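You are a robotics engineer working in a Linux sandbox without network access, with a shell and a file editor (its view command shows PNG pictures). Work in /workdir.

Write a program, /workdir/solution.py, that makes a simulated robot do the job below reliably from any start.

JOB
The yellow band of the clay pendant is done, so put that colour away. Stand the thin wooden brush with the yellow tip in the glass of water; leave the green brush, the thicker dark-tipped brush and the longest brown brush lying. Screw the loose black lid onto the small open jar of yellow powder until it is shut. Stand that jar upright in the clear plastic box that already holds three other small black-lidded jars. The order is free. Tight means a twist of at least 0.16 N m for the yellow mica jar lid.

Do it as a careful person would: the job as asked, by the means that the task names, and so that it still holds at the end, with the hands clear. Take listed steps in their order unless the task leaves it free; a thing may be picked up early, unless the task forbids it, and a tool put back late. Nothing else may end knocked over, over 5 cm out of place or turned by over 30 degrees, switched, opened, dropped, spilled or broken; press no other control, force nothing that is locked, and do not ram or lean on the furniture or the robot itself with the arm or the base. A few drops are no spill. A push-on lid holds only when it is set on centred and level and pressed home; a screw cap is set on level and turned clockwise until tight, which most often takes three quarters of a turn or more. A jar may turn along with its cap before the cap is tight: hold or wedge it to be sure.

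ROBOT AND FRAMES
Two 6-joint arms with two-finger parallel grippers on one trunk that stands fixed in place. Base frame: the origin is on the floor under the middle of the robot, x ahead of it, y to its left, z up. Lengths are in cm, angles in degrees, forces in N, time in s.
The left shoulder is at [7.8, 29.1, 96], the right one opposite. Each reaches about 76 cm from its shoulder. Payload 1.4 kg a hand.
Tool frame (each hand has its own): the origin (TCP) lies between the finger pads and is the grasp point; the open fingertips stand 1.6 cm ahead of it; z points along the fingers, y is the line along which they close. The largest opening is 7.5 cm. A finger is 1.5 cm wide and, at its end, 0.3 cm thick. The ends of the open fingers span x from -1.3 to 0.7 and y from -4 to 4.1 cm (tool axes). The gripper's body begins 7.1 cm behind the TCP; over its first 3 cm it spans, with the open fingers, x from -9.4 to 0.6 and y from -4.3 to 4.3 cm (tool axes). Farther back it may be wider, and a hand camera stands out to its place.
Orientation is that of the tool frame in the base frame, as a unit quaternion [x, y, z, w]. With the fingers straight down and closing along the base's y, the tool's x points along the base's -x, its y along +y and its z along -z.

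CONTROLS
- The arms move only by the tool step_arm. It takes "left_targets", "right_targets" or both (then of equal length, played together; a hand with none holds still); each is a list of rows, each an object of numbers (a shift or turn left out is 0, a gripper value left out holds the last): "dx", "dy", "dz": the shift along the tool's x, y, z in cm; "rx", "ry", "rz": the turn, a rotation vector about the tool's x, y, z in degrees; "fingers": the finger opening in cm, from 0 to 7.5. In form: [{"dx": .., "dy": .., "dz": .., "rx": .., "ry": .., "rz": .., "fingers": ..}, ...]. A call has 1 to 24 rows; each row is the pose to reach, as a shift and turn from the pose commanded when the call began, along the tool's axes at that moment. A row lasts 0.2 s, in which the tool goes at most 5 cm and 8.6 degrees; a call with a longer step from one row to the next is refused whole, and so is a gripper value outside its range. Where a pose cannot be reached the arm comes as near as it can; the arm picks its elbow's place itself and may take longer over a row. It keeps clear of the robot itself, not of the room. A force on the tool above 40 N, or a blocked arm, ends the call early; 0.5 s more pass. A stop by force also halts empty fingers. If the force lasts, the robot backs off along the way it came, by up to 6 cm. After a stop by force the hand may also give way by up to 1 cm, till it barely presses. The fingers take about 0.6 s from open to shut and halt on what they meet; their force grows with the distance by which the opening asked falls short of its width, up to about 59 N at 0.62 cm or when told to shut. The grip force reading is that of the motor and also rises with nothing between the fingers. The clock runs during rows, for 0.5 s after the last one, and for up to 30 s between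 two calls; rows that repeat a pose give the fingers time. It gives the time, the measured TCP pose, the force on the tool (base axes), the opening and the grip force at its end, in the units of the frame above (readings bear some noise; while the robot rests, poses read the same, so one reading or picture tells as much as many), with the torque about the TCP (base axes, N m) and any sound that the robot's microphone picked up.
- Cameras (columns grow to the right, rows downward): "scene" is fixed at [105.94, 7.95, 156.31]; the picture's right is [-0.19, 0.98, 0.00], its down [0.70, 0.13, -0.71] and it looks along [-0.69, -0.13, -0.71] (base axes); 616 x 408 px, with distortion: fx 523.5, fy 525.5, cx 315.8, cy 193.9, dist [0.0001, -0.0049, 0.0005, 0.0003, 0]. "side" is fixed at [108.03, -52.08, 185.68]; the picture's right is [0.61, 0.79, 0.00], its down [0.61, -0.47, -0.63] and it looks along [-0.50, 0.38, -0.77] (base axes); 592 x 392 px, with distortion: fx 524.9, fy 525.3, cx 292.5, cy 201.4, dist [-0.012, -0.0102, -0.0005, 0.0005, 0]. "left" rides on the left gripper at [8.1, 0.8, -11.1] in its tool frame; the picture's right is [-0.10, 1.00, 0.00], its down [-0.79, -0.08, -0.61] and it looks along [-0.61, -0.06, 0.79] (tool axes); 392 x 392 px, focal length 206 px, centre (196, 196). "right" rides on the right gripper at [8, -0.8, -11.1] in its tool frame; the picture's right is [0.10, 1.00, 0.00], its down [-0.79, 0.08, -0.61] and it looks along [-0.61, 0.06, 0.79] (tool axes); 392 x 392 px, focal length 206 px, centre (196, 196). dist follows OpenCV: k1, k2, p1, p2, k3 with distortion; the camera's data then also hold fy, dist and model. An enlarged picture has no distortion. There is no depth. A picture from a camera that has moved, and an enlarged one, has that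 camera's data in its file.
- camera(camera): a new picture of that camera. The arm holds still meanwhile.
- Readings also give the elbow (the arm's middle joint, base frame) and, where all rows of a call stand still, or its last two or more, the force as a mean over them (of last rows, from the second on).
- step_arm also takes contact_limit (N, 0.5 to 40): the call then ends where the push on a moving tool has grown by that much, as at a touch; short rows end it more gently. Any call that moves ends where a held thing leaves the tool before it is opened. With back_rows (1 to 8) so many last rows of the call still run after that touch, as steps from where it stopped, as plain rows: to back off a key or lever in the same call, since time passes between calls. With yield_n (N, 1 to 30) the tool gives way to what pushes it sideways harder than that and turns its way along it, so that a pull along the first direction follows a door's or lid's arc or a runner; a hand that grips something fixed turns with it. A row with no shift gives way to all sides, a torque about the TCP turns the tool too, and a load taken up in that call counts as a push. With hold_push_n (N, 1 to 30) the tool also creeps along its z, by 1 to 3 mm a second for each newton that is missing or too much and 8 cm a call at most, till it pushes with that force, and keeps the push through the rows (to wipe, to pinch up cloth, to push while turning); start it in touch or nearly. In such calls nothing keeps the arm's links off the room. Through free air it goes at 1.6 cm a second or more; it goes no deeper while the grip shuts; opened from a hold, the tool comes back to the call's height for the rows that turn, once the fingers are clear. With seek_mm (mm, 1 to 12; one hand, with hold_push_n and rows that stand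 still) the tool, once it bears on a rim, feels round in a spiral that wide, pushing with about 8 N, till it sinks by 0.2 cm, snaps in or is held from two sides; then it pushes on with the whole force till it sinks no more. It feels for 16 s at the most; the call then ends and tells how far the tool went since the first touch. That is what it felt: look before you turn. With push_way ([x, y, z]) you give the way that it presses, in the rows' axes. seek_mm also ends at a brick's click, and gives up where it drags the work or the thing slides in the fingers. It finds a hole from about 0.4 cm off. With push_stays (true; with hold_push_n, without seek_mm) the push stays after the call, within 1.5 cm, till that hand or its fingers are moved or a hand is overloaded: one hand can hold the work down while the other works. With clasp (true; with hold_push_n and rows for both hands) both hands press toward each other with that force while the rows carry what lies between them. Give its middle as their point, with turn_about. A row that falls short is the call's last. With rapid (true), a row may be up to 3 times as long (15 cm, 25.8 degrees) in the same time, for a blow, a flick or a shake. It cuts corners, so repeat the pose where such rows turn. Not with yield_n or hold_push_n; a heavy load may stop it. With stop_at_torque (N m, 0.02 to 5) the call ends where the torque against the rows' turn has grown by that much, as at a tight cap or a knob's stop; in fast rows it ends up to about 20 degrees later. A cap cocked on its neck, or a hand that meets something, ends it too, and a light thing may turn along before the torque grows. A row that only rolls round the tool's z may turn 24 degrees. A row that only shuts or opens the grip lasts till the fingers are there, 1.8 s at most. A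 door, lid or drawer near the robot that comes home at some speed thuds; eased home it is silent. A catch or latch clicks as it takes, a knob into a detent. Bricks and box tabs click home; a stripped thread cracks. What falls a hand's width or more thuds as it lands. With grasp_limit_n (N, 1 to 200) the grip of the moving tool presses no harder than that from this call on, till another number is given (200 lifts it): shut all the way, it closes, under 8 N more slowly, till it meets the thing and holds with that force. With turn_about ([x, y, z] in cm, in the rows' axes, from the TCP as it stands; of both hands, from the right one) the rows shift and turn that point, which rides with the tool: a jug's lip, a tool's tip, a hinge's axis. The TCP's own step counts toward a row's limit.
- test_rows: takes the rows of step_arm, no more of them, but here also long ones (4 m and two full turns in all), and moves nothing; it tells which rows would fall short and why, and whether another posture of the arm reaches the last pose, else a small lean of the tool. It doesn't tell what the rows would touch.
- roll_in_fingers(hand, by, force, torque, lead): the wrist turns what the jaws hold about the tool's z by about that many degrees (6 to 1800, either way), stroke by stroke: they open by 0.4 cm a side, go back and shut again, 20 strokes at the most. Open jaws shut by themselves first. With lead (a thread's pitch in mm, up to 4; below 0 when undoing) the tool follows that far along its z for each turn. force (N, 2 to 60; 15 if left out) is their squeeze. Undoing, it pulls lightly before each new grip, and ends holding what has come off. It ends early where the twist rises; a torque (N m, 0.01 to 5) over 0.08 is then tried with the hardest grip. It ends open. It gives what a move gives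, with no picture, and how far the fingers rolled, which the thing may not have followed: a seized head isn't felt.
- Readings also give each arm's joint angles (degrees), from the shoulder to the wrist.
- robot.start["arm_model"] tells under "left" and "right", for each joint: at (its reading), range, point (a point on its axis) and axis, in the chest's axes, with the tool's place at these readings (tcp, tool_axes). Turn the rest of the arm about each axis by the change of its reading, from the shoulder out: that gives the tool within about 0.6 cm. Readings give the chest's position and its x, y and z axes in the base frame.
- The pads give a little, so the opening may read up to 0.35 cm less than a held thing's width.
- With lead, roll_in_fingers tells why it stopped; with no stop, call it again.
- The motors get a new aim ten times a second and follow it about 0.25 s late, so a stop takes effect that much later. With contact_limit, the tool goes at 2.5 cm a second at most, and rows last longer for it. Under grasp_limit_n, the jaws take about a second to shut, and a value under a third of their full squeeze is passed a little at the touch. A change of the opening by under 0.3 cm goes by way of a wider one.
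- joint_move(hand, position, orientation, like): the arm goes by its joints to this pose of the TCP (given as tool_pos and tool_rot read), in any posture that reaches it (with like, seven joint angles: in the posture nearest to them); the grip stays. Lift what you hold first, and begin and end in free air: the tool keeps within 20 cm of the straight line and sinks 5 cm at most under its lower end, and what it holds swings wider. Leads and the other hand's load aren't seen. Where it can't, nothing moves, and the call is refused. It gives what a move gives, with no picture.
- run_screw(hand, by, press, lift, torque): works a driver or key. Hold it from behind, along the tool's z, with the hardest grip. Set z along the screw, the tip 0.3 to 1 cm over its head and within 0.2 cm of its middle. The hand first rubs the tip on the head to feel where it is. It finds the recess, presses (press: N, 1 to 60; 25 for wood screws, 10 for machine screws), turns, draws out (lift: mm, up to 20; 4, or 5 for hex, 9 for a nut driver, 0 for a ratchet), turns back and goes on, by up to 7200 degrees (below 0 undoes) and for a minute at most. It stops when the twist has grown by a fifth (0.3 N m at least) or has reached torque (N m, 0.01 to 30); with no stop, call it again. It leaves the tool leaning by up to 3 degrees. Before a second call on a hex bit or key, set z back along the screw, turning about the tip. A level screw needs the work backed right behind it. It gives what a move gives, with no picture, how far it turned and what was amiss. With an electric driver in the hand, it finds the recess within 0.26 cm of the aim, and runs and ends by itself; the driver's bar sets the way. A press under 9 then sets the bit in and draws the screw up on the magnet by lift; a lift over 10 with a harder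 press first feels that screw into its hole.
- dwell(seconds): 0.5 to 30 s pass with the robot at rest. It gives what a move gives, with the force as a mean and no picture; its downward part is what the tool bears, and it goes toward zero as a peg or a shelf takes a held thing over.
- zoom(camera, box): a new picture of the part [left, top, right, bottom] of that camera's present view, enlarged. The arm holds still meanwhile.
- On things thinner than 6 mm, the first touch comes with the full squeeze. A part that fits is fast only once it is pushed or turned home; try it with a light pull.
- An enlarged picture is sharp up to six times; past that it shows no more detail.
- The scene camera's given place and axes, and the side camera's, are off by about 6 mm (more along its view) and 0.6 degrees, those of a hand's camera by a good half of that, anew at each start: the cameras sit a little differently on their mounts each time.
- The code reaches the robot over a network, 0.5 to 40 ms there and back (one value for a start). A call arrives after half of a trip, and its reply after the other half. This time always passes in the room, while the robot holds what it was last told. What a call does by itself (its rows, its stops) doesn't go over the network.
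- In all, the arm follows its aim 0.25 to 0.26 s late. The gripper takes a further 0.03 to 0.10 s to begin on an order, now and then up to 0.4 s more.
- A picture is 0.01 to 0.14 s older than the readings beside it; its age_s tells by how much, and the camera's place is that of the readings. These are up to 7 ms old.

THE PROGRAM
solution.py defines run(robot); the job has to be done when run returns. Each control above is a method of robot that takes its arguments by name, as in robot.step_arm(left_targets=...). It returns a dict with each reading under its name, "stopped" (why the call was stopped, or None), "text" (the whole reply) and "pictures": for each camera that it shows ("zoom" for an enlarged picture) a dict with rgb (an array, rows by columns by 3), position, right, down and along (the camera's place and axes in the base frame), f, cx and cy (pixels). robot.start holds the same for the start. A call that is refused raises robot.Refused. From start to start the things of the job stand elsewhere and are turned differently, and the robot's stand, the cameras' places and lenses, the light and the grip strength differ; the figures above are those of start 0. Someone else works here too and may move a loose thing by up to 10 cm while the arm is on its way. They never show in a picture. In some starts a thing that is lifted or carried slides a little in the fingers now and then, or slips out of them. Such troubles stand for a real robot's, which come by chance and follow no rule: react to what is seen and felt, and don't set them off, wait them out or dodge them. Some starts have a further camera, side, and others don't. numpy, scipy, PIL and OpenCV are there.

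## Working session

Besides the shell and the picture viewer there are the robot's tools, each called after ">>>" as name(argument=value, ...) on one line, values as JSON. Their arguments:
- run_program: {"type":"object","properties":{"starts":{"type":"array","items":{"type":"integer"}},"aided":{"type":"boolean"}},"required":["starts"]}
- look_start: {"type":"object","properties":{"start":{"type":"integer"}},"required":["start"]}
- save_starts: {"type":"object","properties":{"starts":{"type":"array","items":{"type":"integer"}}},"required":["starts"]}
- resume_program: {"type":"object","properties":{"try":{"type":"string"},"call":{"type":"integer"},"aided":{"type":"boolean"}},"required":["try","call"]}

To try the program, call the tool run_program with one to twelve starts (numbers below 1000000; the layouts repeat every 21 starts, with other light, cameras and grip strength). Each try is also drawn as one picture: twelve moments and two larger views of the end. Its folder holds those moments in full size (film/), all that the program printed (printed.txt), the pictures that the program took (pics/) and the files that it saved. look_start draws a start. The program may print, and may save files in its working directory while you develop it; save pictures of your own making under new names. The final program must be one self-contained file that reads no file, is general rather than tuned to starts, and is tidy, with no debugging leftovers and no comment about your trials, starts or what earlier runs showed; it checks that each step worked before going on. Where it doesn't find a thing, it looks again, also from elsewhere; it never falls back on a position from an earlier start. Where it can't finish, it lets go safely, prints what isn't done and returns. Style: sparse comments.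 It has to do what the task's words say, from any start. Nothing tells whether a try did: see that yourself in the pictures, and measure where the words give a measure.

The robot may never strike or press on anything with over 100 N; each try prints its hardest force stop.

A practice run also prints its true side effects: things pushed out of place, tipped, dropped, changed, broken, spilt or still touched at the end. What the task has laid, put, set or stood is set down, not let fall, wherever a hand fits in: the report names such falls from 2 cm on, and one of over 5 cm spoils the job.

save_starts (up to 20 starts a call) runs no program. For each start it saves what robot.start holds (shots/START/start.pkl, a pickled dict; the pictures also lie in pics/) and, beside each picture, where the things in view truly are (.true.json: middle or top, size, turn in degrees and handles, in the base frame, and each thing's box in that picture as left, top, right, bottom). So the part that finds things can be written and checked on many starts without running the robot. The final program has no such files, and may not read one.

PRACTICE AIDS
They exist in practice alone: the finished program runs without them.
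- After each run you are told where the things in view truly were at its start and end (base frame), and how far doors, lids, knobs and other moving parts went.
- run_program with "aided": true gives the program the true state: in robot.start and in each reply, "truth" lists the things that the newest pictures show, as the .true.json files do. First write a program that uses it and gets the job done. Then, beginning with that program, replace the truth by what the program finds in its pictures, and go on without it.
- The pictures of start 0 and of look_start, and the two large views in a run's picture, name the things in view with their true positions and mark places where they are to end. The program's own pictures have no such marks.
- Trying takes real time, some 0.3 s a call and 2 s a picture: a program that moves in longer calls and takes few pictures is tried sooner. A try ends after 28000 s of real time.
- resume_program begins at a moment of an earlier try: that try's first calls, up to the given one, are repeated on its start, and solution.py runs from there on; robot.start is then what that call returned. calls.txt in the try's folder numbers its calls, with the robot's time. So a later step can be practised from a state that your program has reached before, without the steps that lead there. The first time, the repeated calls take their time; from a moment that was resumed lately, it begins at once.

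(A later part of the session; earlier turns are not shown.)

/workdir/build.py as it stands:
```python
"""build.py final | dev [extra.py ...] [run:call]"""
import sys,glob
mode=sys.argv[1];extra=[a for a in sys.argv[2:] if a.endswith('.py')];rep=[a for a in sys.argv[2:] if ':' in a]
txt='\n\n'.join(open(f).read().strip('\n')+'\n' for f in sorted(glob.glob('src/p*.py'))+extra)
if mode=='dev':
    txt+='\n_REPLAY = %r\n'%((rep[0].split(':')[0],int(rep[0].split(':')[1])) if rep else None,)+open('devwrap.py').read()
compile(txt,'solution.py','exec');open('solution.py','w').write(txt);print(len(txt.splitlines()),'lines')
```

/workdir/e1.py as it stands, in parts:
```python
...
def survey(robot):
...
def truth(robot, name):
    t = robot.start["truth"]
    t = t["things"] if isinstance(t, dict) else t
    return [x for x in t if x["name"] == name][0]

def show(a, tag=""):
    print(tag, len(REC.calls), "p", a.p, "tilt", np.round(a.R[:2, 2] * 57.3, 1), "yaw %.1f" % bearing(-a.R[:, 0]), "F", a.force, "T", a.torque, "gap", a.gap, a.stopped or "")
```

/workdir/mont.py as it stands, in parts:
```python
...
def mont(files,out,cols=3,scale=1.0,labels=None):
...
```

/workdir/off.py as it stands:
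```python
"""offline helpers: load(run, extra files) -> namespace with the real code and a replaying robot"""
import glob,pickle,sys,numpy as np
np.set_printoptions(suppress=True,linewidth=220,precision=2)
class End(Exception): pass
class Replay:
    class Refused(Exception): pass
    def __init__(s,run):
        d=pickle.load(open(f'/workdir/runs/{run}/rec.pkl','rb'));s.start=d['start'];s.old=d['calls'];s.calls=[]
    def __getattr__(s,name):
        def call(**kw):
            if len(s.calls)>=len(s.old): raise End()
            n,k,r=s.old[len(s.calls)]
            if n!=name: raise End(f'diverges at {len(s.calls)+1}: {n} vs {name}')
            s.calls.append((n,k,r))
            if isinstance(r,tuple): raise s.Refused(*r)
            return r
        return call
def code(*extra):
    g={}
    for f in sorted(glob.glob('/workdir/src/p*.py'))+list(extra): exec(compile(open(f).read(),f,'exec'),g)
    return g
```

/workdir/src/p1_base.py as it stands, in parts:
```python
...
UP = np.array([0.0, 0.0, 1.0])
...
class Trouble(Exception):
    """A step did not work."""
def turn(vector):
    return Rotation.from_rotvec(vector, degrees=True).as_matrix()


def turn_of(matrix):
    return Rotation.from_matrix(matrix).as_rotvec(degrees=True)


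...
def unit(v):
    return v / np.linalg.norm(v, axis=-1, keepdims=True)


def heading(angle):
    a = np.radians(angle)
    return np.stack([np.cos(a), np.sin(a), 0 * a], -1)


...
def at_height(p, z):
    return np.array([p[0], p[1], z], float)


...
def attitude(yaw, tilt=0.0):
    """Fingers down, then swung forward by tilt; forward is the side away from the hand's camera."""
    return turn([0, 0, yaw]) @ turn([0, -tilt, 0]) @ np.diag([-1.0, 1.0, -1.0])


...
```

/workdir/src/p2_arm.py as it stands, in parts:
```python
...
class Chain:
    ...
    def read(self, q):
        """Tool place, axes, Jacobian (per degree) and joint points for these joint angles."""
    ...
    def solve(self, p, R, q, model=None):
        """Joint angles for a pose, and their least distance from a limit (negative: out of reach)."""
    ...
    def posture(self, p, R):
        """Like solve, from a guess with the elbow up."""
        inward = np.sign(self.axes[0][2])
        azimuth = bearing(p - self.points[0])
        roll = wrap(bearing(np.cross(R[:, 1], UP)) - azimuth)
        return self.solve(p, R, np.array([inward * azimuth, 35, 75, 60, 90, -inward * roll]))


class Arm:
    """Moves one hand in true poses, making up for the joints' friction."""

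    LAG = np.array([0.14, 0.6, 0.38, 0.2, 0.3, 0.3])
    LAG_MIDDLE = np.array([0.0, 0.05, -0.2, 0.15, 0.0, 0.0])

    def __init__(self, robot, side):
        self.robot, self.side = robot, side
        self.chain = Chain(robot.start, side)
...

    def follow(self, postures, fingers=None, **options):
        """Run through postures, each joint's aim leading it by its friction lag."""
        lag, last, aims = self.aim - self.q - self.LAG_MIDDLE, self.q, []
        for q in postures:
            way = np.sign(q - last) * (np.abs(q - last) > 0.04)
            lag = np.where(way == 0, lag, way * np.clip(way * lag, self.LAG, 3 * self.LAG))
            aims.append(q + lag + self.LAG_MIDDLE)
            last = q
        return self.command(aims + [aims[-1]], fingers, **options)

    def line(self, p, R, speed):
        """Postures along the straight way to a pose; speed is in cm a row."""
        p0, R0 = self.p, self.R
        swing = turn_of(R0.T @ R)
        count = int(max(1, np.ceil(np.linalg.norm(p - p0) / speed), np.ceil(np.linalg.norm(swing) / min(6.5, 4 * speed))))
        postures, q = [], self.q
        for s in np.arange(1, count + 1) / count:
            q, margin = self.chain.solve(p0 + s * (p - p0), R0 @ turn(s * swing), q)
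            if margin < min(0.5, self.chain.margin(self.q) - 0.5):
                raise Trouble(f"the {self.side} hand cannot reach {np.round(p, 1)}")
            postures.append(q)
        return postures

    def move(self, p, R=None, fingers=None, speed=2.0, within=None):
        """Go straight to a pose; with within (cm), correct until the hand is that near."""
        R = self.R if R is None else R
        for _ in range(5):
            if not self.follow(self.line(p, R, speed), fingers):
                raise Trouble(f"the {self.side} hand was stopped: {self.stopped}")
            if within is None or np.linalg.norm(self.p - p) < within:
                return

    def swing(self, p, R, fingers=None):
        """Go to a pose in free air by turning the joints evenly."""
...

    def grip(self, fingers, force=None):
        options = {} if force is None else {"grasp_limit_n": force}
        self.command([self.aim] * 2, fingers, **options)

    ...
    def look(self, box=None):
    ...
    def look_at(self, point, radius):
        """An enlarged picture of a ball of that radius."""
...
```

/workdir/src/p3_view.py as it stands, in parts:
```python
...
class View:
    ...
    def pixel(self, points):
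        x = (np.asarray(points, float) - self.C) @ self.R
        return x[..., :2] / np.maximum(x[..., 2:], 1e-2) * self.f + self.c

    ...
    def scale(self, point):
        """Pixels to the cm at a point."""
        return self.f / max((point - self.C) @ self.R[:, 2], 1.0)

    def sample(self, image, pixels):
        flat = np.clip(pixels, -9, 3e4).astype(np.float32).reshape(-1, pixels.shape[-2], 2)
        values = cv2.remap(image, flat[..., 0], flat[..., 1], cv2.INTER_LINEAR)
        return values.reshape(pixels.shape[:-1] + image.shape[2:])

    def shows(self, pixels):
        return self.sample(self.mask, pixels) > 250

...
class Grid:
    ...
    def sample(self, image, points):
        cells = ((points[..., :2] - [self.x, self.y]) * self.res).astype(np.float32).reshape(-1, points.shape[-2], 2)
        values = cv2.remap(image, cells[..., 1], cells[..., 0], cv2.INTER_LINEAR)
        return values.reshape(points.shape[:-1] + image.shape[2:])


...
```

```bash
cd /workdir && python3 - <<'EOF'
s=open('src/p2_arm.py').read()
s=s.replace('''    def grip(self, fingers''','''    def leaning(self, p, R):
        """R, leant away from the shoulder no more than it takes to reach p."""
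        axis = unit(np.cross(p - self.chain.points[0], UP))
        for tilt in range(0, 62, 2):
            if self.chain.posture(p, turn(tilt * axis) @ R)[1] > 2.5:
                return turn(tilt * axis) @ R
        raise Trouble(f"the {self.side} hand cannot reach {np.round(p, 1)}")

    def grip(self, fingers''')
open('src/p2_arm.py','w').write(s)
EOF
cat > e2.py <<'EOF'
def run(robot):
    arms, over, views = survey(robot)
    L = arms["left"]
    lid, jar = (np.array(truth(robot, n)["centre"]) for n in ("yellow mica jar lid", "yellow mica jar"))
    R = attitude(35)
    off = -0.2 * R[:, 0]
    p = at_height(lid, 92)
    L.swing(p, L.leaning(p, R), fingers=5.5); show(L)
    L.move(at_height(lid, 86) + off, R, within=0.1); show(L)
    L.look()
    L.move(at_height(lid, 83.6) + off, R, within=0.08, speed=1); show(L)
    L.look(); over.look_at(lid, 2)
    L.move(at_height(lid, 81.95) + off, R, within=0.08, speed=0.5); show(L)
    L.look_at(lid, 4); over.look_at(lid, 2)
    L.grip(0, 30); show(L)
    L.look_at(lid, 4); over.look_at(lid, 2)
    L.move(at_height(lid, 86) + off, R, speed=1); show(L)
    L.look_at(L.p, 4); over.look_at(lid, 2, height=7)
EOF
python3 build.py dev e1.py e2.py 008_start0:45
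```

```text
679 lines
```

>>> resume_program(try="008_start0", call=45, aided=true)

```text
start 0: the program ran to its end; ended at 56 s after 27 calls; force stops 0; side effects: jar yellow/cap is still touched; picture: runs/009_start0/film.png
truly, at the start (base frame, cm): round paint brush middle [36.2, 16.5, 80.4], turned 92.0 degrees; water cup top [39.5, 3.1, 80.7], turned -90.0 degrees; yellow mica jar middle [46.1, 15.5, 81.8], turned 161.0 degrees; clear pigment box top [63.9, -15.6, 80.1], turned -116.0 degrees; short paint brush middle [39.2, 14.5, 80.4], turned -79.0 degrees; brush water glass middle [39.5, 3.2, 83.9], turned -90.0 degrees; order form middle [37.1, -23.2, 80.0], its own corners [[30.6, -9.0, 80.1], [29.6, -36.9, 80.0], [43.6, -37.4, 80.0], [44.6, -9.5, 80.0]], 100% lying open; thin paint brush middle [42.4, 16.7, 80.4], turned -69.0 degrees; yellow mica jar lid middle [43.0, 9.0, 80.8], turned -90.0 degrees; long paint brush middle [44.9, -0.8, 80.5], turned -7.0 degrees; clay scrap middle [49.0, -24.4, 84.6], turned 168.0 degrees; clear plastic bag middle [48.8, -24.3, 84.5]; packing slip middle [47.4, -19.8, 80.0], its own corners [[42.7, -8.7, 80.0], [38.9, -28.3, 80.0], [52.1, -30.9, 80.0], [55.9, -11.3, 80.0]], 100% lying open; clay scrap middle [48.8, -24.6, 83.9], turned -124.0 degrees; paper scrap middle [43.7, 26.5, 80.3], its own corners [[37.3, 29.0, 80.7], [43.1, 19.7, 81.3], [50.2, 23.9, 80.8], [44.3, 33.4, 80.4]], 100% lying open; clay scrap middle [49.2, -24.3, 83.2], turned -170.0 degrees
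truly, at the end (base frame, cm): round paint brush middle [36.2, 16.5, 80.4], turned 92.0 degrees; water cup top [39.5, 3.1, 80.7], turned -90.0 degrees; yellow mica jar middle [46.1, 15.5, 81.8], turned 161.0 degrees; clear pigment box top [63.9, -15.6, 80.1], turned -116.0 degrees; yellow mica jar lid middle [42.7, 9.3, 84.6], turned -93.0 degrees; brush water glass middle [39.5, 3.2, 83.9], turned -90.0 degrees; short paint brush middle [39.2, 14.5, 80.4], turned -79.0 degrees; thin paint brush middle [42.4, 16.7, 80.4], turned -69.0 degrees; glitter pot lid middle [47.9, 2.9, 80.9], turned -70.0 degrees; glitter pot middle [47.9, 2.9, 80.6], turned -70.0 degrees; bead pot lid middle [52.2, 11.6, 81.2], turned 67.0 degrees; bead pot middle [52.2, 11.6, 80.7], turned 67.0 degrees; silicone mat middle [48.5, 17.3, 80.1], turned -90.0 degrees; long paint brush middle [44.9, -0.8, 80.5], turned -7.0 degrees; needle tool middle [51.8, 18.8, 80.5], turned -32.0 degrees; green mica jar lid middle [55.0, 2.0, 83.0], turned 35.0 degrees
left True [ 0.19  0.04 -0.16]
right True [-0.48 -0.35 -0.16]
189 [196  44  61  81 129 137 127 132  94  64  98 115] [79.89 79.92 79.95 80.  ] [array([-0.29,  0.03, -0.01, -7.94, -0.31,  3.46]), array([-0.2 ,  0.02, -0.  , -0.39, -0.4 , -0.58])]
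 46 p [43.02  9.   92.51] tilt [ 3.8 -2.3] yaw 35.1 F [ 5.1 -1.9  4.1] T [ 0.06  0.04 -0.08] gap 5.51 
 51 p [42.92  9.2  85.7 ] tilt [-0.8  0.3] yaw 34.9 F [-4.   1.2  0.7] T [-0.01 -0.03  0.04] gap 5.51 
 57 p [43.19  9.17 83.63] tilt [-0.   0.1] yaw 35.3 F [-7.8  3.8  0.1] T [-0.03 -0.03  0.01] gap 5.51 
 61 p [43.16  9.17 81.98] tilt [0.1 0.1] yaw 35.0 F [-0.5 -0.4  1.2] T [-0.02  0.04  0.02] gap 5.51 
 65 p [43.14  9.19 81.96] tilt [0.  0.1] yaw 34.8 F [-2.01  0.69  1.2 ] T [-0.01  0.01  0.03] gap 3.48 
 69 p [43.15  9.16 85.68] tilt [-0.3  0.3] yaw 35.2 F [ 1.  -0.5 -1.5] T [-0.02  0.   -0.06] gap 3.48 
calls 72
```

```bash
cd /workdir && ls runs/009_start0/pics && cat mont.py && python3 mont.py tmp/m.png 4 0.9 runs/009_start0/pics/*zoom.png runs/009_start0/pics/*left.png
```

```text
060_left.json
060_left.png
067_left.json
067_left.png
068_scene.json
068_scene.png
069_zoom.json
069_zoom.png
071_zoom.json
071_zoom.png
072_scene.json
072_scene.png
073_zoom.json
073_zoom.png
075_zoom.json
075_zoom.png
076_scene.json
076_scene.png
077_zoom.json
077_zoom.png
079_zoom.json
079_zoom.png
080_scene.json
080_scene.png
081_zoom.json
081_zoom.png
import sys
from PIL import Image, ImageDraw
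def mont(files,out,cols=3,scale=1.0,labels=None):
    ims=[Image.open(f).convert('RGB') if isinstance(f,str) else Image.fromarray(f) for f in files]
    ims=[im.resize((int(im.width*scale),int(im.height*scale)),Image.LANCZOS) for im in ims]
    w=max(i.width for i in ims);h=max(i.height for i in ims)
    cols=min(cols,len(ims))
    W=Image.new('RGB',(w*cols,h*((len(ims)+cols-1)//cols)))
    for k,im in enumerate(ims):
        lab=labels[k] if labels else (files[k].split('/')[-1] if isinstance(files[k],str) else str(k))
        ImageDraw.Draw(im).text((3,3),str(lab),fill='red')
        W.paste(im,(k%cols*w,k//cols*h))
    W.save(out)
if __name__=='__main__':
    mont(sys.argv[4:],sys.argv[1],int(sys.argv[2]),float(sys.argv[3]))
```

```bash
cd /workdir && P=runs/009_start0/pics; python3 mont.py tmp/m.png 4 0.9 $P/060_left.png $P/067_left.png $P/071_zoom.png $P/075_zoom.png $P/079_zoom.png $P/073_zoom.png $P/077_zoom.png $P/081_zoom.png
```

```text
(no output)
```

View /workdir/tmp/m.png

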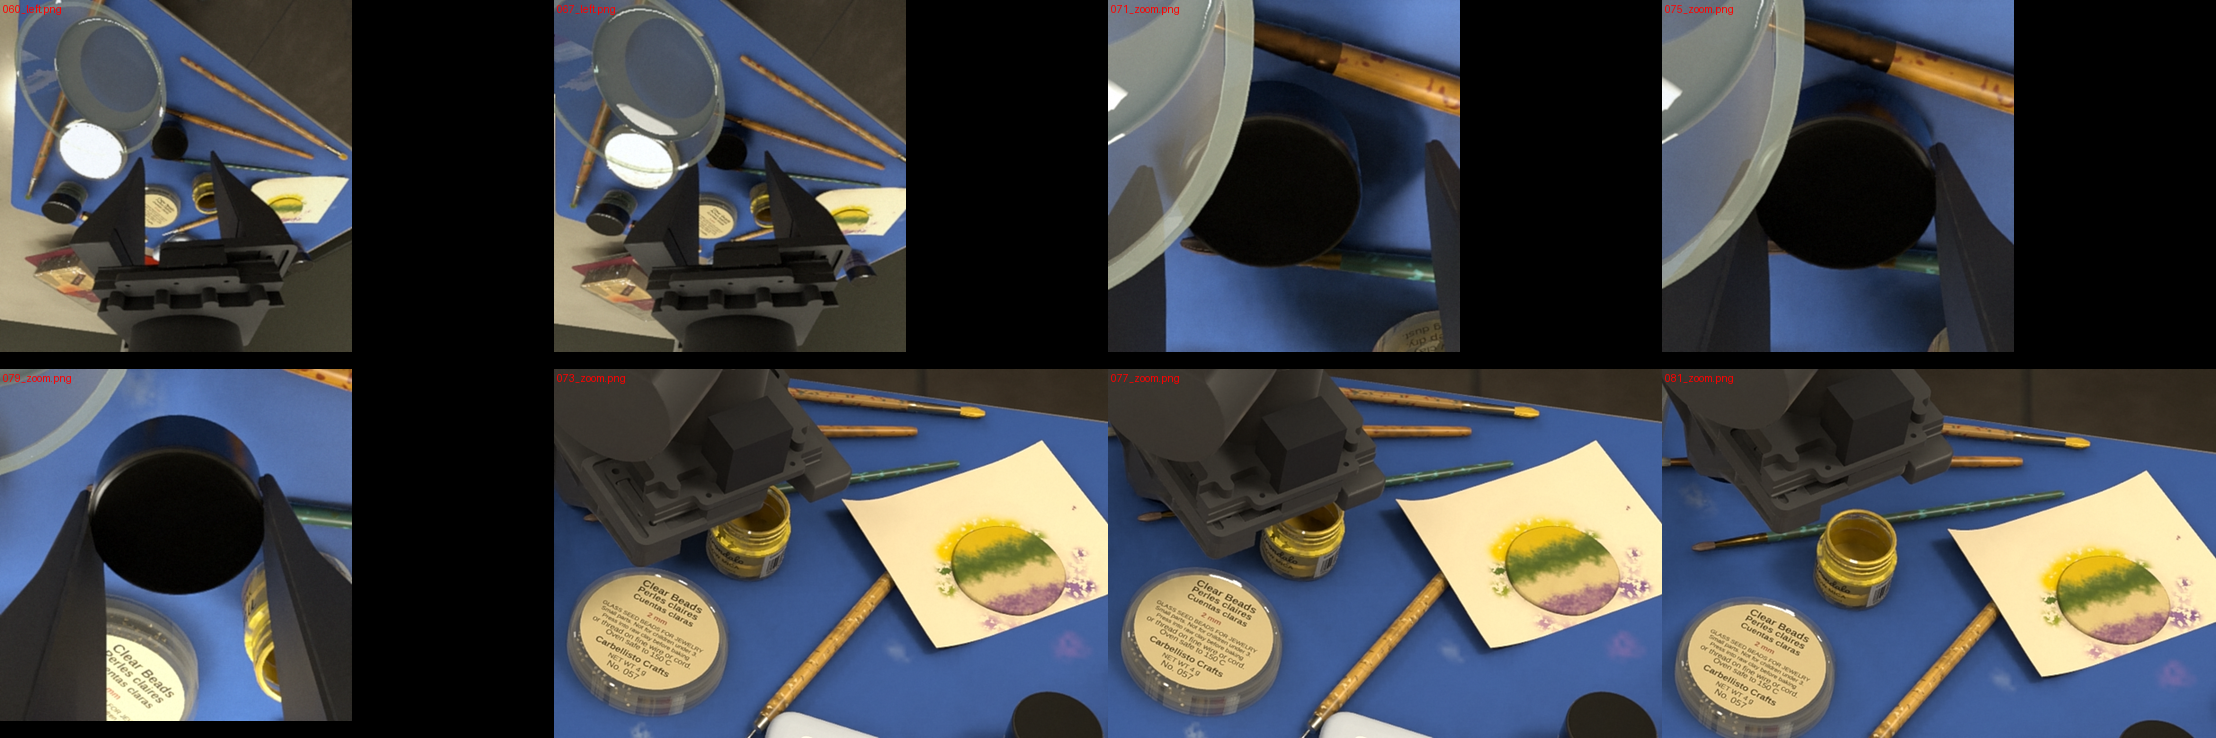

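```bash
cd /workdir && cat > tmp/a.py <<'EOF'
import sys;sys.path.insert(0,'.')
from off import *
from mont import mont
g=code('e1.py','e2.py');globals().update(g)
rb=Replay('009_start0');g['REC']=rb
got=[]
old=Arm.look
def look(self,box=None):
    v=old(self,box);v.gap=self.gap;got.append(v);return v
Arm.look=look
oc=Arm.command
def command(self,aims,*a,**k):
    q0=self.q.copy();r=oc(self,aims,*a,**k)
    if len(rb.calls)>45: print(len(rb.calls),len(aims),'moved',self.q-q0,'aim-q',self.aim-self.q,'p',self.p)
    return r
Arm.command=command
try: run(rb)
except End as e: print(e)
ims=[]
for v in got[-5:]:
    im=cv2.resize(v.rgb,None,fx=2,fy=2)
    def dot(P,c):
        for u in v.pixel(P): cv2.circle(im,tuple(int(x) for x in u*2+1),1,c,-1)
    a=np.arange(0,360,10.)
    for z in (80.1,81.55): dot(heading(a)*1.8+[43,9,z],(255,0,0))
    dot(heading(a)*1.52+[46.1,15.5,83.4],(255,0,0))
    p,R=v.tool
    dot(np.array([[.63,s*(v.gap/2+.17),1.48] for s in(-1,1)])@R.T+p,(0,255,0))
    ims.append(im)
mont([ims[1],ims[2]],'tmp/m.png',3,1)
EOF
python3 tmp/a.py
```

```text
left True [ 0.19  0.04 -0.16]
right True [-0.48 -0.35 -0.16]
189 [196  44  61  81 129 137 127 132  94  64  98 115] [79.89 79.92 79.95 80.  ] [array([-0.29,  0.03, -0.01, -7.94, -0.31,  3.46]), array([-0.2 ,  0.02, -0.  , -0.39, -0.4 , -0.58])]
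46 11 moved [ 23.    51.85 -51.72   3.95  -0.43  54.43] aim-q [ 0.22  1.12 -0.27  0.32  0.02  0.28] p [43.02  9.   92.51]
 46 p [43.02  9.   92.51] tilt [ 3.8 -2.3] yaw 35.1 F [ 5.1 -1.9  4.1] T [ 0.06  0.04 -0.08] gap 5.51 
47 5 moved [ 0.07  7.11  3.28 -5.15  0.49  0.01] aim-q [ 0.18  0.6   0.04 -0.13  0.47  0.2 ] p [42.96  9.11 85.56]
48 2 moved [-0.01 -0.21  0.18 -0.59  0.46 -0.1 ] aim-q [ 0.16 -0.86 -0.9   0.38  0.17 -0.28] p [43.2   9.17 85.6 ]
49 2 moved [ 0.03 -0.55 -0.51  0.45 -0.37 -0.22] aim-q [ 0.11 -0.61 -0.7   0.44 -0.22 -0.05] p [43.27  9.01 86.27]
50 2 moved [-0.21 -0.11  0.85 -0.25  0.08  0.31] aim-q [ 0.01  1.01 -0.48  0.74  0.3   0.23] p [43.12  9.26 86.  ]
51 2 moved [ 0.18  0.77 -0.65  0.72  0.01 -0.18] aim-q [ 0.12  0.6  -0.58  0.32  0.28 -0.19] p [42.92  9.2  85.7 ]
 51 p [42.92  9.2  85.7 ] tilt [-0.8  0.3] yaw 34.9 F [-4.   1.2  0.7] T [-0.01 -0.03  0.04] gap 5.51 
53 4 moved [ 0.    0.77  4.49 -5.51  0.11 -0.01] aim-q [ 0.09  0.46 -0.64  0.37  0.16 -0.06] p [42.91  9.24 83.11]
54 2 moved [ 0.09  0.19 -0.9   0.69 -0.17  0.31] aim-q [-0.02 -0.93 -0.56  0.1  -0.25  0.11] p [42.98  9.07 83.35]
55 2 moved [-0.24 -0.22  0.11 -0.15  0.09 -0.33] aim-q [-0.02 -1.1   0.15 -0.17  0.26 -0.16] p [43.12  9.26 83.47]
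56 2 moved [ 0.23 -0.28  0.1  -0.23 -0.14  0.14] aim-q [ 0.03 -0.98  0.02 -0.05 -0.21  0.3 ] p [43.12  9.01 83.64]
57 2 moved [-0.15  0.15 -0.26  0.3   0.21  0.27] aim-q [-0.1   0.62 -0.44  0.16  0.18  0.02] p [43.19  9.17 83.63]
 57 p [43.19  9.17 83.63] tilt [-0.   0.1] yaw 35.3 F [-7.8  3.8  0.1] T [-0.03 -0.03  0.01] gap 5.51 
61 5 moved [ 0.04  0.82  2.31 -3.23  0.02 -0.3 ] aim-q [-0.09  0.77  0.04 -0.01  0.04 -0.27] p [43.16  9.17 81.98]
 61 p [43.16  9.17 81.98] tilt [0.1 0.1] yaw 35.0 F [-0.5 -0.4  1.2] T [-0.02  0.04  0.02] gap 5.51 
65 2 moved [-0.02  0.04 -0.03  0.05 -0.04 -0.19] aim-q [-0.07  0.73  0.07 -0.05  0.09 -0.08] p [43.14  9.19 81.96]
 65 p [43.14  9.19 81.96] tilt [0.  0.1] yaw 34.8 F [-2.01  0.69  1.2 ] T [-0.01  0.01  0.03] gap 3.48 
69 6 moved [ 0.02 -1.41 -5.92  7.66  0.02  0.4 ] aim-q [-0.06 -1.01 -0.5   0.35 -0.03  0.12] p [43.15  9.16 85.68]
 69 p [43.15  9.16 85.68] tilt [-0.3  0.3] yaw 35.2 F [ 1.  -0.5 -1.5] T [-0.02  0.   -0.06] gap 3.48 
```

View /workdir/tmp/m.png

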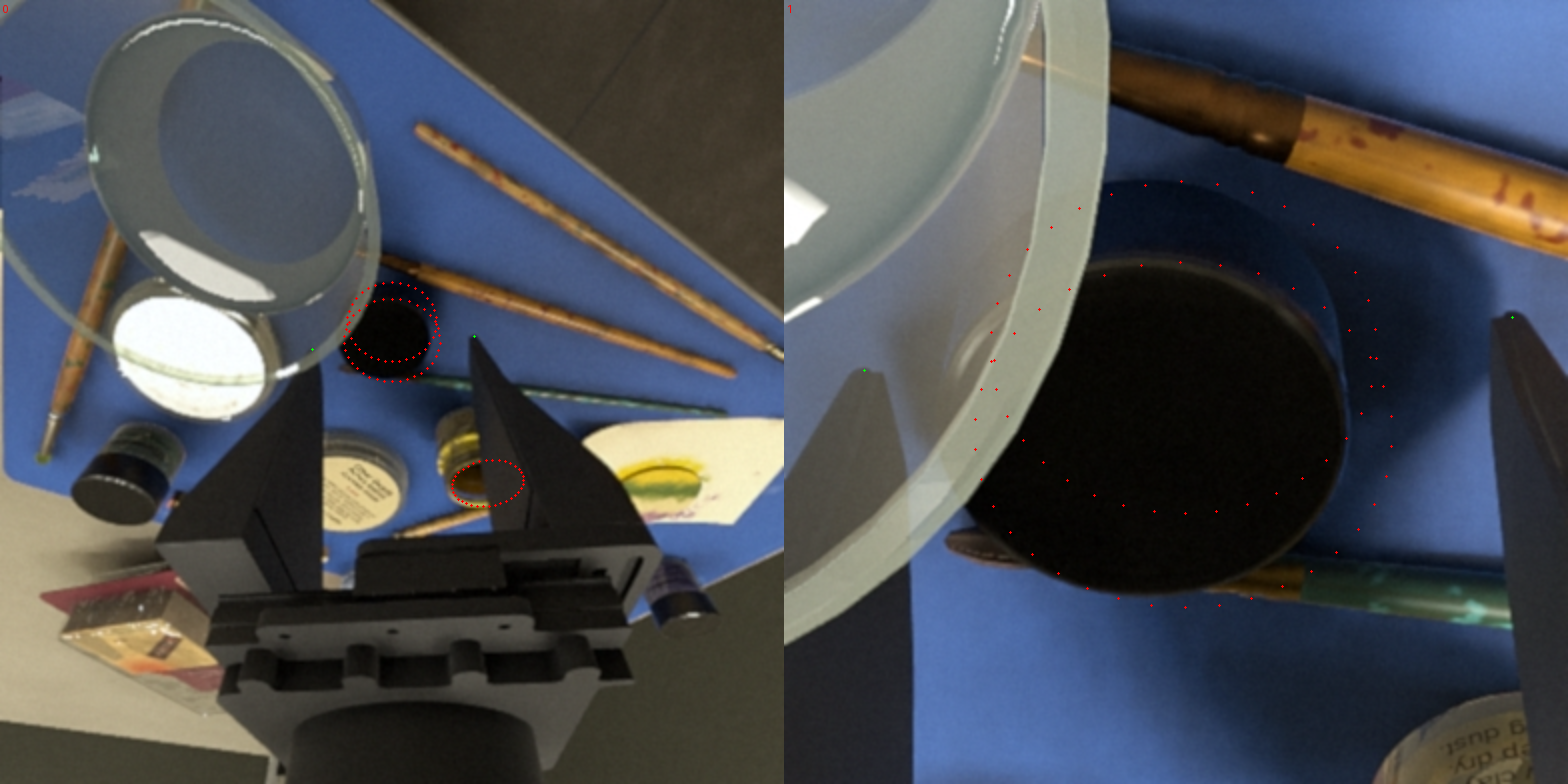

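```bash
cd /workdir && python3 - <<'EOF'
s=open('src/p2_arm.py').read()
old=s[s.index('    def follow(self'):s.index('    def move(self')]
new='''    def follow(self, postures, fingers=None, **options):
        """Run through postures, each joint's aim leading it by its friction lag."""
        lag, last, aims = self.aim - self.q - self.LAG_MIDDLE, self.q, []
        wanted = lag
        for k, q in enumerate(postures):
            ahead = postures[min(k + 3, len(postures) - 1)] - last
            way = np.sign(ahead) * (np.abs(ahead) > 0.06)
            wanted = np.where(way == 0, wanted, way * np.clip(way * wanted, self.LAG, 2 * self.LAG))
            lag = lag + np.clip(wanted - lag, -0.7 * self.LAG, 0.7 * self.LAG)
            aims.append(q + lag + self.LAG_MIDDLE)
            last = q
        return self.command(aims, fingers, **options)

    def line(self, p, R, speed):
        """Postures along the straight way to a pose, slowing at its end; speed is in cm a row."""
        p0, R0 = self.p, self.R
        swing = turn_of(R0.T @ R)
        postures, q = [], self.q
        for s in eased(max(np.linalg.norm(p - p0), np.linalg.norm(swing) * max(speed / 6.5, 0.25)), speed):
            q, margin = self.chain.solve(p0 + s * (p - p0), R0 @ turn(s * swing), q)
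            if margin < min(0.5, self.chain.margin(self.q) - 0.5):
                raise Trouble(f"the {self.side} hand cannot reach {np.round(p, 1)}")
            postures.append(q)
        return postures

'''
s=s.replace(old,new)
s=s.replace('''class Arm:''','''def eased(length, speed):
    """Fractions of a way that is gone in steps of speed at the most, ever smaller toward its end."""
    steps = [0.04, 0.08, 0.14, 0.24]
    while sum(steps) < length:
        steps.append(min(1.7 * steps[-1], speed))
    return np.cumsum(steps[::-1]) / sum(steps)


class Arm:''')
open('src/p2_arm.py','w').write(s)
EOF
cat > src/p4_find.py <<'EOF'
# ---------------------------------------------------------------- outlines

def tones(view):
    """The picture on a scale on which dark and bright edges count alike."""
    if not hasattr(view, "tones"):
        view.tones = cv2.GaussianBlur(np.log(view.rgb.astype(np.float32) + 12), (0, 0), 0.7)
    return view.tones


def contrast(view, points, tangents, shifts, width):
    """How strong an edge the picture has along a curve, for each of the curve's shifts; and the part in view."""
    here = view.pixel(points)
    along = unit(view.pixel(points + 0.01 * tangents) - here)
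    across = along[:, ::-1] * [1, -1] * max(width * view.scale(points.mean(0)), 0.9)
    pixels = view.pixel(points + shifts[:, None])
    step = np.linalg.norm(view.sample(tones(view), pixels + across) - view.sample(tones(view), pixels - across), axis=-1)
    seen = view.shows(pixels)
    return (seen * step / (step + 0.5)).sum(1), seen.sum(1)


def ring(centre, radius, count=60, axes=np.eye(3)):
    angles = np.arange(count) * 360 / count
    return centre + radius * heading(angles) @ axes.T, heading(angles + 90) @ axes.T


def cylinder(view, top, radius, height, axes=np.eye(3), lid=True):
    """The edges that a view has of a cylinder: the upper rim (if lid), the near lower rim and both sides."""
    points, tangents = ring(top, radius, 60, axes)
    facing = ((points - top) * (view.C - points)).sum(1) > 0
    drop = -height * axes[:, 2]
    sides = points[facing != np.roll(facing, 1)]
    sides = np.concatenate([sides + s * drop for s in np.linspace(0.1, 0.9, 5)])
    return (np.concatenate([points[:60 * lid], points[facing] + drop, sides]),
            np.concatenate([tangents[:60 * lid], tangents[facing], np.tile(drop, (len(sides), 1))]))


def fit(views, edges, place, ways, reach):
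    """Shift place along ways, by reach at the most, until edges(view, place) lie best on the pictures' edges."""
    for step in (0.09, 0.025):
        steps = np.arange(-int(reach / step), int(reach / step) + 1) * step
        shifts = np.array(list(itertools.product(steps, repeat=len(ways)))) @ ways
        total, count = np.sum([contrast(v, *edges(v, place), shifts, 0.7 * step + 0.02) for v in views], 0)
        score = total / np.maximum(count, 0.7 * count.max() + 1)
        place, reach = place + shifts[score.argmax()], 0.13
    return place, float(score.max())


LEVEL = np.eye(3)[:2]
LID_RADIUS, LID_HEIGHT = 1.8, 1.42
JAR_RADIUS, JAR_HEIGHT, NECK_RADIUS = 1.75, 3.3, 1.5


def lid_edges(view, top):
    return cylinder(view, top, LID_RADIUS, LID_HEIGHT)


def jar_edges(view, top):
    parts = [ring(top, NECK_RADIUS), ring(top, 1.3), cylinder(view, top - 1.4 * UP, JAR_RADIUS, JAR_HEIGHT - 1.5, lid=False)]
    return [np.concatenate(p) for p in zip(*parts)]
EOF
cat > e2.py <<'EOF'
def run(robot):
    arms, over, views = survey(robot)
    L = arms["left"]
    lid, jar = (np.array(truth(robot, n)["centre"]) for n in ("yellow mica jar lid", "yellow mica jar"))
    R = attitude(35)
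    off = -0.2 * R[:, 0]
    p = at_height(jar, 92)
    L.swing(p, L.leaning(p, R), fingers=7.5); show(L)
    L.move(at_height(jar, 86) + off, R, within=0.1); show(L)
    jar, s = fit([L.look_at(jar, 3)], jar_edges, at_height(jar, 83.4), LEVEL, 1); print(jar, s)
    L.move(at_height(lid, 86) + off, R, within=0.1, fingers=5.5); show(L)
    lid, s = fit([L.look_at(lid, 3)], lid_edges, at_height(lid, 81.55), LEVEL, 1); print(lid, s)
    L.move(at_height(lid, 81.95) + off, R, within=0.1); show(L)
    L.look_at(lid, 3)
    L.grip(0, 30); show(L)
    L.move(at_height(lid, 86) + off, R); show(L)
    L.look_at(L.p, 3)
    L.move(at_height(jar, 87) + off, R, within=0.1); show(L)
    L.look_at(L.p - UP, 4)
    L.move(at_height(jar, 85.5) + off, R, within=0.08); show(L)
    L.look_at(L.p - UP, 4)
EOF
python3 build.py dev e1.py e2.py 008_start0:45
```

```text
753 lines
```

>>> resume_program(try="008_start0", call=45, aided=true)

```text
start 0: the program ran to its end; ended at 69 s after 25 calls; force stops 0; side effects: jar yellow/cap is still touched; picture: runs/010_start0/film.png
truly, at the start (base frame, cm): round paint brush middle [36.2, 16.5, 80.4], turned 92.0 degrees; water cup top [39.5, 3.1, 80.7], turned -90.0 degrees; yellow mica jar middle [46.1, 15.5, 81.8], turned 161.0 degrees; clear pigment box top [63.9, -15.6, 80.1], turned -116.0 degrees; short paint brush middle [39.2, 14.5, 80.4], turned -79.0 degrees; brush water glass middle [39.5, 3.2, 83.9], turned -90.0 degrees; order form middle [37.1, -23.2, 80.0], its own corners [[30.6, -9.0, 80.1], [29.6, -36.9, 80.0], [43.6, -37.4, 80.0], [44.6, -9.5, 80.0]], 100% lying open; thin paint brush middle [42.4, 16.7, 80.4], turned -69.0 degrees; yellow mica jar lid middle [43.0, 9.0, 80.8], turned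 -90.0 degrees; long paint brush middle [44.9, -0.8, 80.5], turned -7.0 degrees; clay scrap middle [49.0, -24.4, 84.6], turned 168.0 degrees; clear plastic bag middle [48.8, -24.3, 84.5]; packing slip middle [47.4, -19.8, 80.0], its own corners [[42.7, -8.7, 80.0], [38.9, -28.3, 80.0], [52.1, -30.9, 80.0], [55.9, -11.3, 80.0]], 100% lying open; clay scrap middle [48.8, -24.6, 83.9], turned -124.0 degrees; paper scrap middle [43.7, 26.5, 80.3], its own corners [[37.3, 29.0, 80.7], [43.1, 19.7, 81.3], [50.2, 23.9, 80.8], [44.3, 33.4, 80.4]], 100% lying open; clay scrap middle [49.2, -24.3, 83.2], turned -170.0 degrees
truly, at the end (base frame, cm): round paint brush middle [36.2, 16.5, 80.4], turned 92.0 degrees; water cup top [39.5, 3.1, 80.7], turned -90.0 degrees; yellow mica jar middle [46.1, 15.5, 81.8], turned 161.0 degrees; clear pigment box top [63.9, -15.6, 80.1], turned -116.0 degrees; yellow mica jar lid middle [45.8, 15.5, 84.2], turned -103.0 degrees; silicone mat middle [48.5, 17.3, 80.1], turned -90.0 degrees; thin paint brush middle [42.4, 16.7, 80.4], turned -69.0 degrees; needle tool middle [51.8, 18.8, 80.5], turned -32.0 degrees; bead pot lid middle [52.2, 11.6, 81.2], turned 67.0 degrees; short paint brush middle [39.2, 14.5, 80.4], turned -79.0 degrees; bead pot middle [52.2, 11.6, 80.7], turned 67.0 degrees; paper scrap middle [43.7, 26.5, 80.3], its own corners [[37.3, 29.0, 80.7], [43.1, 19.7, 81.3], [50.2, 23.9, 80.8], [44.3, 33.4, 80.4]], 100% lying open; oval clay pendant middle [45.0, 27.3, 80.3], turned -60.0 degrees; glitter pot lid middle [47.9, 2.9, 80.9], turned -70.0 degrees; glitter pot middle [47.9, 2.9, 80.6], turned -70.0 degrees; brush water glass middle [39.5, 3.2, 83.9], turned -90.0 degrees
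replay args differ from call 16
left True [ 0.19  0.04 -0.16]
right True [-0.48 -0.35 -0.16]
189 [196  44  61  81 129 137 127 132  94  64  98 115] [79.89 79.92 79.95 80.  ] [array([-0.29,  0.03, -0.01, -7.94, -0.31,  3.46]), array([-0.2 ,  0.02, -0.  , -0.39, -0.4 , -0.58])]
 46 p [46.06 15.5  92.46] tilt [ 5.6 -2.3] yaw 35.2 F [ 4.5 -1.   3.6] T [ 0.08  0.06 -0.08] gap 7.51 
 51 p [46.52 15.56 86.13] tilt [ 0.6 -0.4] yaw 34.9 F [ 4.  -1.7  0.5] T [ 0.05 -0.04  0.03] gap 7.51 
[46.35 15.32 83.4 ] 0.496339357816256
 54 p [43.15  9.1  86.  ] tilt [-0.   0.1] yaw 35.0 F [-0.4  0.9 -2.4] T [-0.03 -0.02 -0.01] gap 5.51 
[43.12  8.58 81.55] 0.4717649221420288
 59 p [43.26  8.75 81.89] tilt [-0.  -0.2] yaw 35.2 F [ 0.3 -0.7 -2.2] T [-0.05 -0.03  0.02] gap 5.51 
 61 p [43.4   8.76 82.05] tilt [0.4 0.1] yaw 34.8 F [ 1.26 -0.73 -0.56] T [0.02 0.02 0.01] gap 3.51 
 62 p [43.2   8.76 85.7 ] tilt [-0.4 -0. ] yaw 35.2 F [ 0.3 -0.2 -2. ] T [ 0.   -0.03 -0.03] gap 3.51 
 65 p [46.51 15.45 87.03] tilt [-0.2  0.1] yaw 35.1 F [-2.8  0.4  0.8] T [ 0.02 -0.01  0.01] gap 3.43 
 69 p [46.49 15.43 85.48] tilt [-0.1 -0.1] yaw 35.1 F [-5.   1.2  0.5] T [ 0.   -0.07 -0.01] gap 3.43 
calls 70
```

```bash
cd /workdir && cat >> off.py <<'EOF'
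def trace(run,*extra,moves=None):
    """replay a run with the present code; returns namespace g and all hand views"""
    g=code(*extra);rb=Replay(run);g['REC']=rb;got=[];Arm=g['Arm'];old=Arm.look;oc=Arm.command
    def look(self,box=None):
        v=old(self,box);v.gap=self.gap;v.n=len(rb.calls);got.append(v);return v
    def command(self,aims,*a,**k):
        q0=self.q.copy();r=oc(self,aims,*a,**k)
        if moves and len(rb.calls)>=moves: print('   ',len(rb.calls),len(aims),'moved',self.q-q0,'aim-q',self.aim-self.q,'p',self.p)
        return r
    Arm.look=look;Arm.command=command
    try: g['run'](rb)
    except End as e: print('END',e)
    return g,got
def draw(v,*sets,k=2):
    import cv2
    im=cv2.resize(v.rgb,None,fx=k,fy=k)
    for P,c in zip(sets,[(255,0,0),(0,255,0),(0,255,255),(255,0,255),(255,255,0)]*5):
        for u in v.pixel(np.array(P,float).reshape(-1,3)): cv2.circle(im,tuple(int(round(x)) for x in np.clip((u+.5)*k-.5,-1e4,1e4)),1,c,-1)
    return im
EOF
cat > tmp/a.py <<'EOF'
import sys;sys.path.insert(0,'.')
from off import *
from mont import mont
g,got=trace('010_start0','e1.py','e2.py',moves=46);globals().update(g)
V=got[-6:]
jar=np.array([46.35,15.32,83.4]);lid=np.array([43.12,8.58,81.55])
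mont([draw(v,jar_edges(v,jar)[0],lid_edges(v,lid if i<3 else v.tool[0]+v.tool[1]@[.2,0,.45])[0],k=1.5) for i,v in enumerate(V)],'tmp/m.png',3,1)
EOF
python3 tmp/a.py | grep moved
```

```text
    46 9 moved [ 14.47  52.21 -52.38   2.6   -0.64  45.84] aim-q [ 0.23  0.79  0.2  -0.28 -0.01  0.36] p [46.06 15.5  92.46]
    47 9 moved [ 0.2   9.13 -1.71 -1.86  0.89  0.09] aim-q [ 0.15  0.81 -0.5   0.23  0.29  0.33] p [46.48 15.49 86.03]
    48 4 moved [-0.18  0.05  0.91  0.19  0.08  0.32] aim-q [-0.04  0.79 -0.64  0.64  0.19 -0.01] p [46.07 15.75 85.64]
    49 4 moved [ 0.2   0.43 -1.08  0.78 -0.17 -0.62] aim-q [ 0.03  0.33 -0.38  0.06 -0.22 -0.03] p [46.06 15.57 85.78]
    50 4 moved [-0.13 -0.26  0.46 -0.49  0.21  0.53] aim-q [-0.12 -0.75 -0.02 -0.04  0.17  0.04] p [46.17 15.68 85.76]
    51 4 moved [-0.06 -0.28 -0.39 -0.4  -0.34 -0.42] aim-q [-0.04 -0.67 -0.39  0.37 -0.09 -0.14] p [46.52 15.56 86.13]
    53 10 moved [ 8.42 -2.75  5.72 -2.24  0.25  8.59] aim-q [ 0.25 -0.78  0.07  0.09  0.25  0.32] p [43.2   9.21 85.86]
    54 4 moved [ 0.15 -0.07 -0.2   0.26  0.02  0.08] aim-q [ 0.21 -0.83 -0.49  0.24  0.19  0.27] p [43.15  9.1  86.  ]
    56 8 moved [ 0.39  2.45  4.89 -7.33  0.08  0.33] aim-q [ 0.19  0.88 -0.36  0.19  0.06  0.33] p [43.18  8.76 81.9 ]
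    57 4 moved [ 0.06  0.5  -0.68  0.43 -0.19 -0.02] aim-q [ 0.11  0.61 -0.44  0.16 -0.25  0.38] p [43.17  8.65 81.81]
    58 4 moved [-0.12 -0.14  0.3  -0.26 -0.13  0.31] aim-q [-0.1  -0.68  0.02  0.02 -0.06  0.11] p [43.21  8.69 81.8 ]
    59 4 moved [-0.09 -0.27  0.27 -0.24 -0.   -0.2 ] aim-q [ 0.03 -0.53 -1.01  0.66  0.48 -0.36] p [43.26  8.75 81.89]
    61 2 moved [ 0.09 -0.03 -0.39  0.12  0.41 -0.33] aim-q [-0.06 -0.5  -0.63  0.54  0.08 -0.04] p [43.4   8.76 82.05]
    62 8 moved [-0.07 -1.48 -5.52  7.67 -0.4   0.33] aim-q [ 0.06 -0.73 -1.03  0.78 -0.12  0.23] p [43.2   8.76 85.7 ]
    64 10 moved [-8.49  2.61 -8.17  5.02  0.31 -8.64] aim-q [-0.27  0.89 -1.1   0.65  0.17 -0.46] p [46.51 15.35 87.12]
    65 4 moved [-0.16  0.61 -0.88  0.72 -0.12 -0.08] aim-q [-0.25  0.51 -0.22 -0.07 -0.31 -0.55] p [46.51 15.45 87.03]
    67 6 moved [-0.01 -1.13  3.75 -3.65 -0.19 -0.57] aim-q [-0.21  0.34  0.33 -0.33 -0.12 -0.07] p [46.59 15.41 86.27]
    68 5 moved [-0.01  0.67  0.59 -0.48  0.27  0.39] aim-q [-0.17  0.87 -0.1  -0.03  0.22  0.4 ] p [46.46 15.51 85.48]
    69 4 moved [ 0.01  0.22 -0.38  0.21 -0.19  0.11] aim-q [-0.13  0.87 -0.63  0.36 -0.19  0.38] p [46.49 15.43 85.48]
```

View /workdir/tmp/m.png

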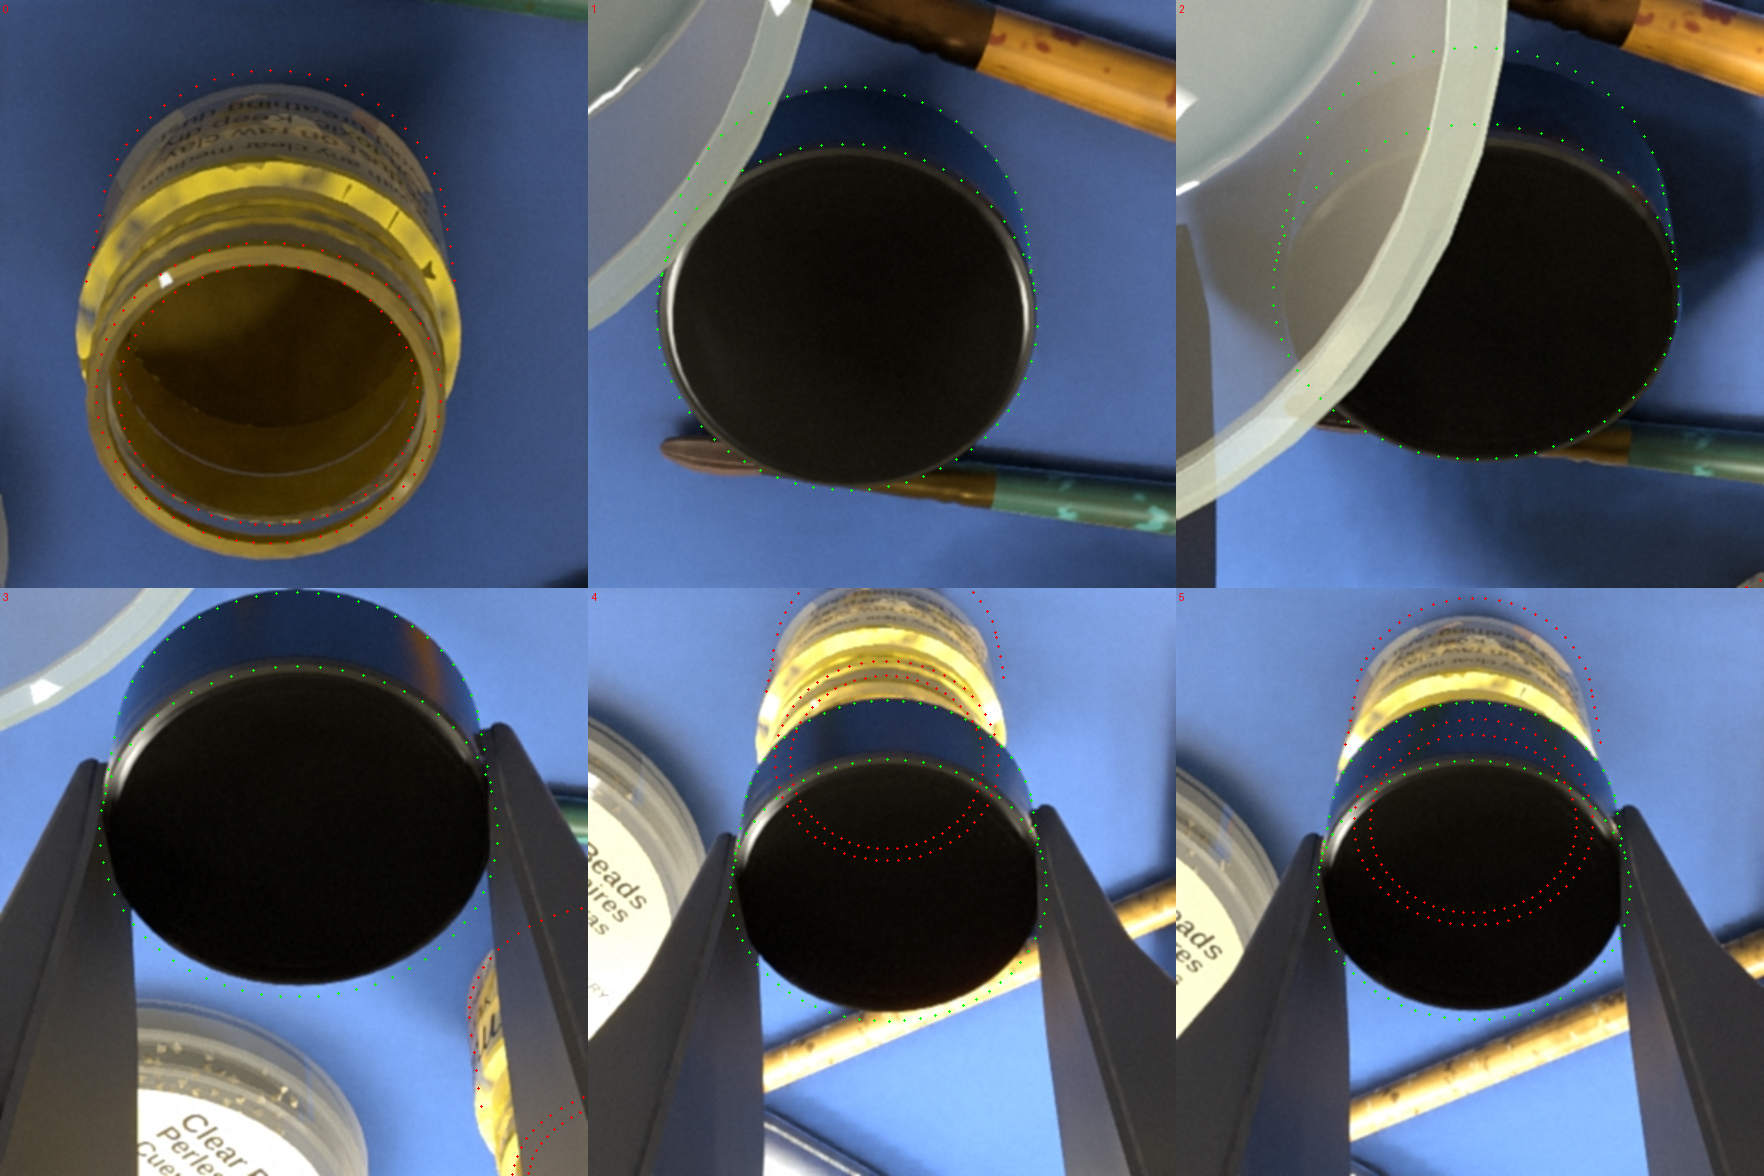

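```bash
cd /workdir && cat > e2.py <<'EOF'
def run(robot):
    L = Arm(robot, "left")
    R = attitude(35)
    log = []
    L.move(np.array([40, 15, 93.]), attitude(35, 6))
    for base in ([46, 15, 86.5], [40, 14, 86.]):
        L.move(np.array(base), R)
        q0 = L.aim.copy()
        for j in (1, 2, 3):
            for d in [0, 0, .4, .8, 1.2, 1.6, 2, 2, 1.6, 1.2, .8, .4, 0, -.4, -.8, -.4, 0]:
                L.command([q0 + d * np.eye(6)[j]] * 2)
                log.append(np.r_[j, d, L.q - q0, L.chain.read(L.q)[0] - L.chain.read(L.aim)[0]])
    np.save("log.npy", log)
EOF
python3 build.py dev e1.py e2.py
```

```text
745 lines
```

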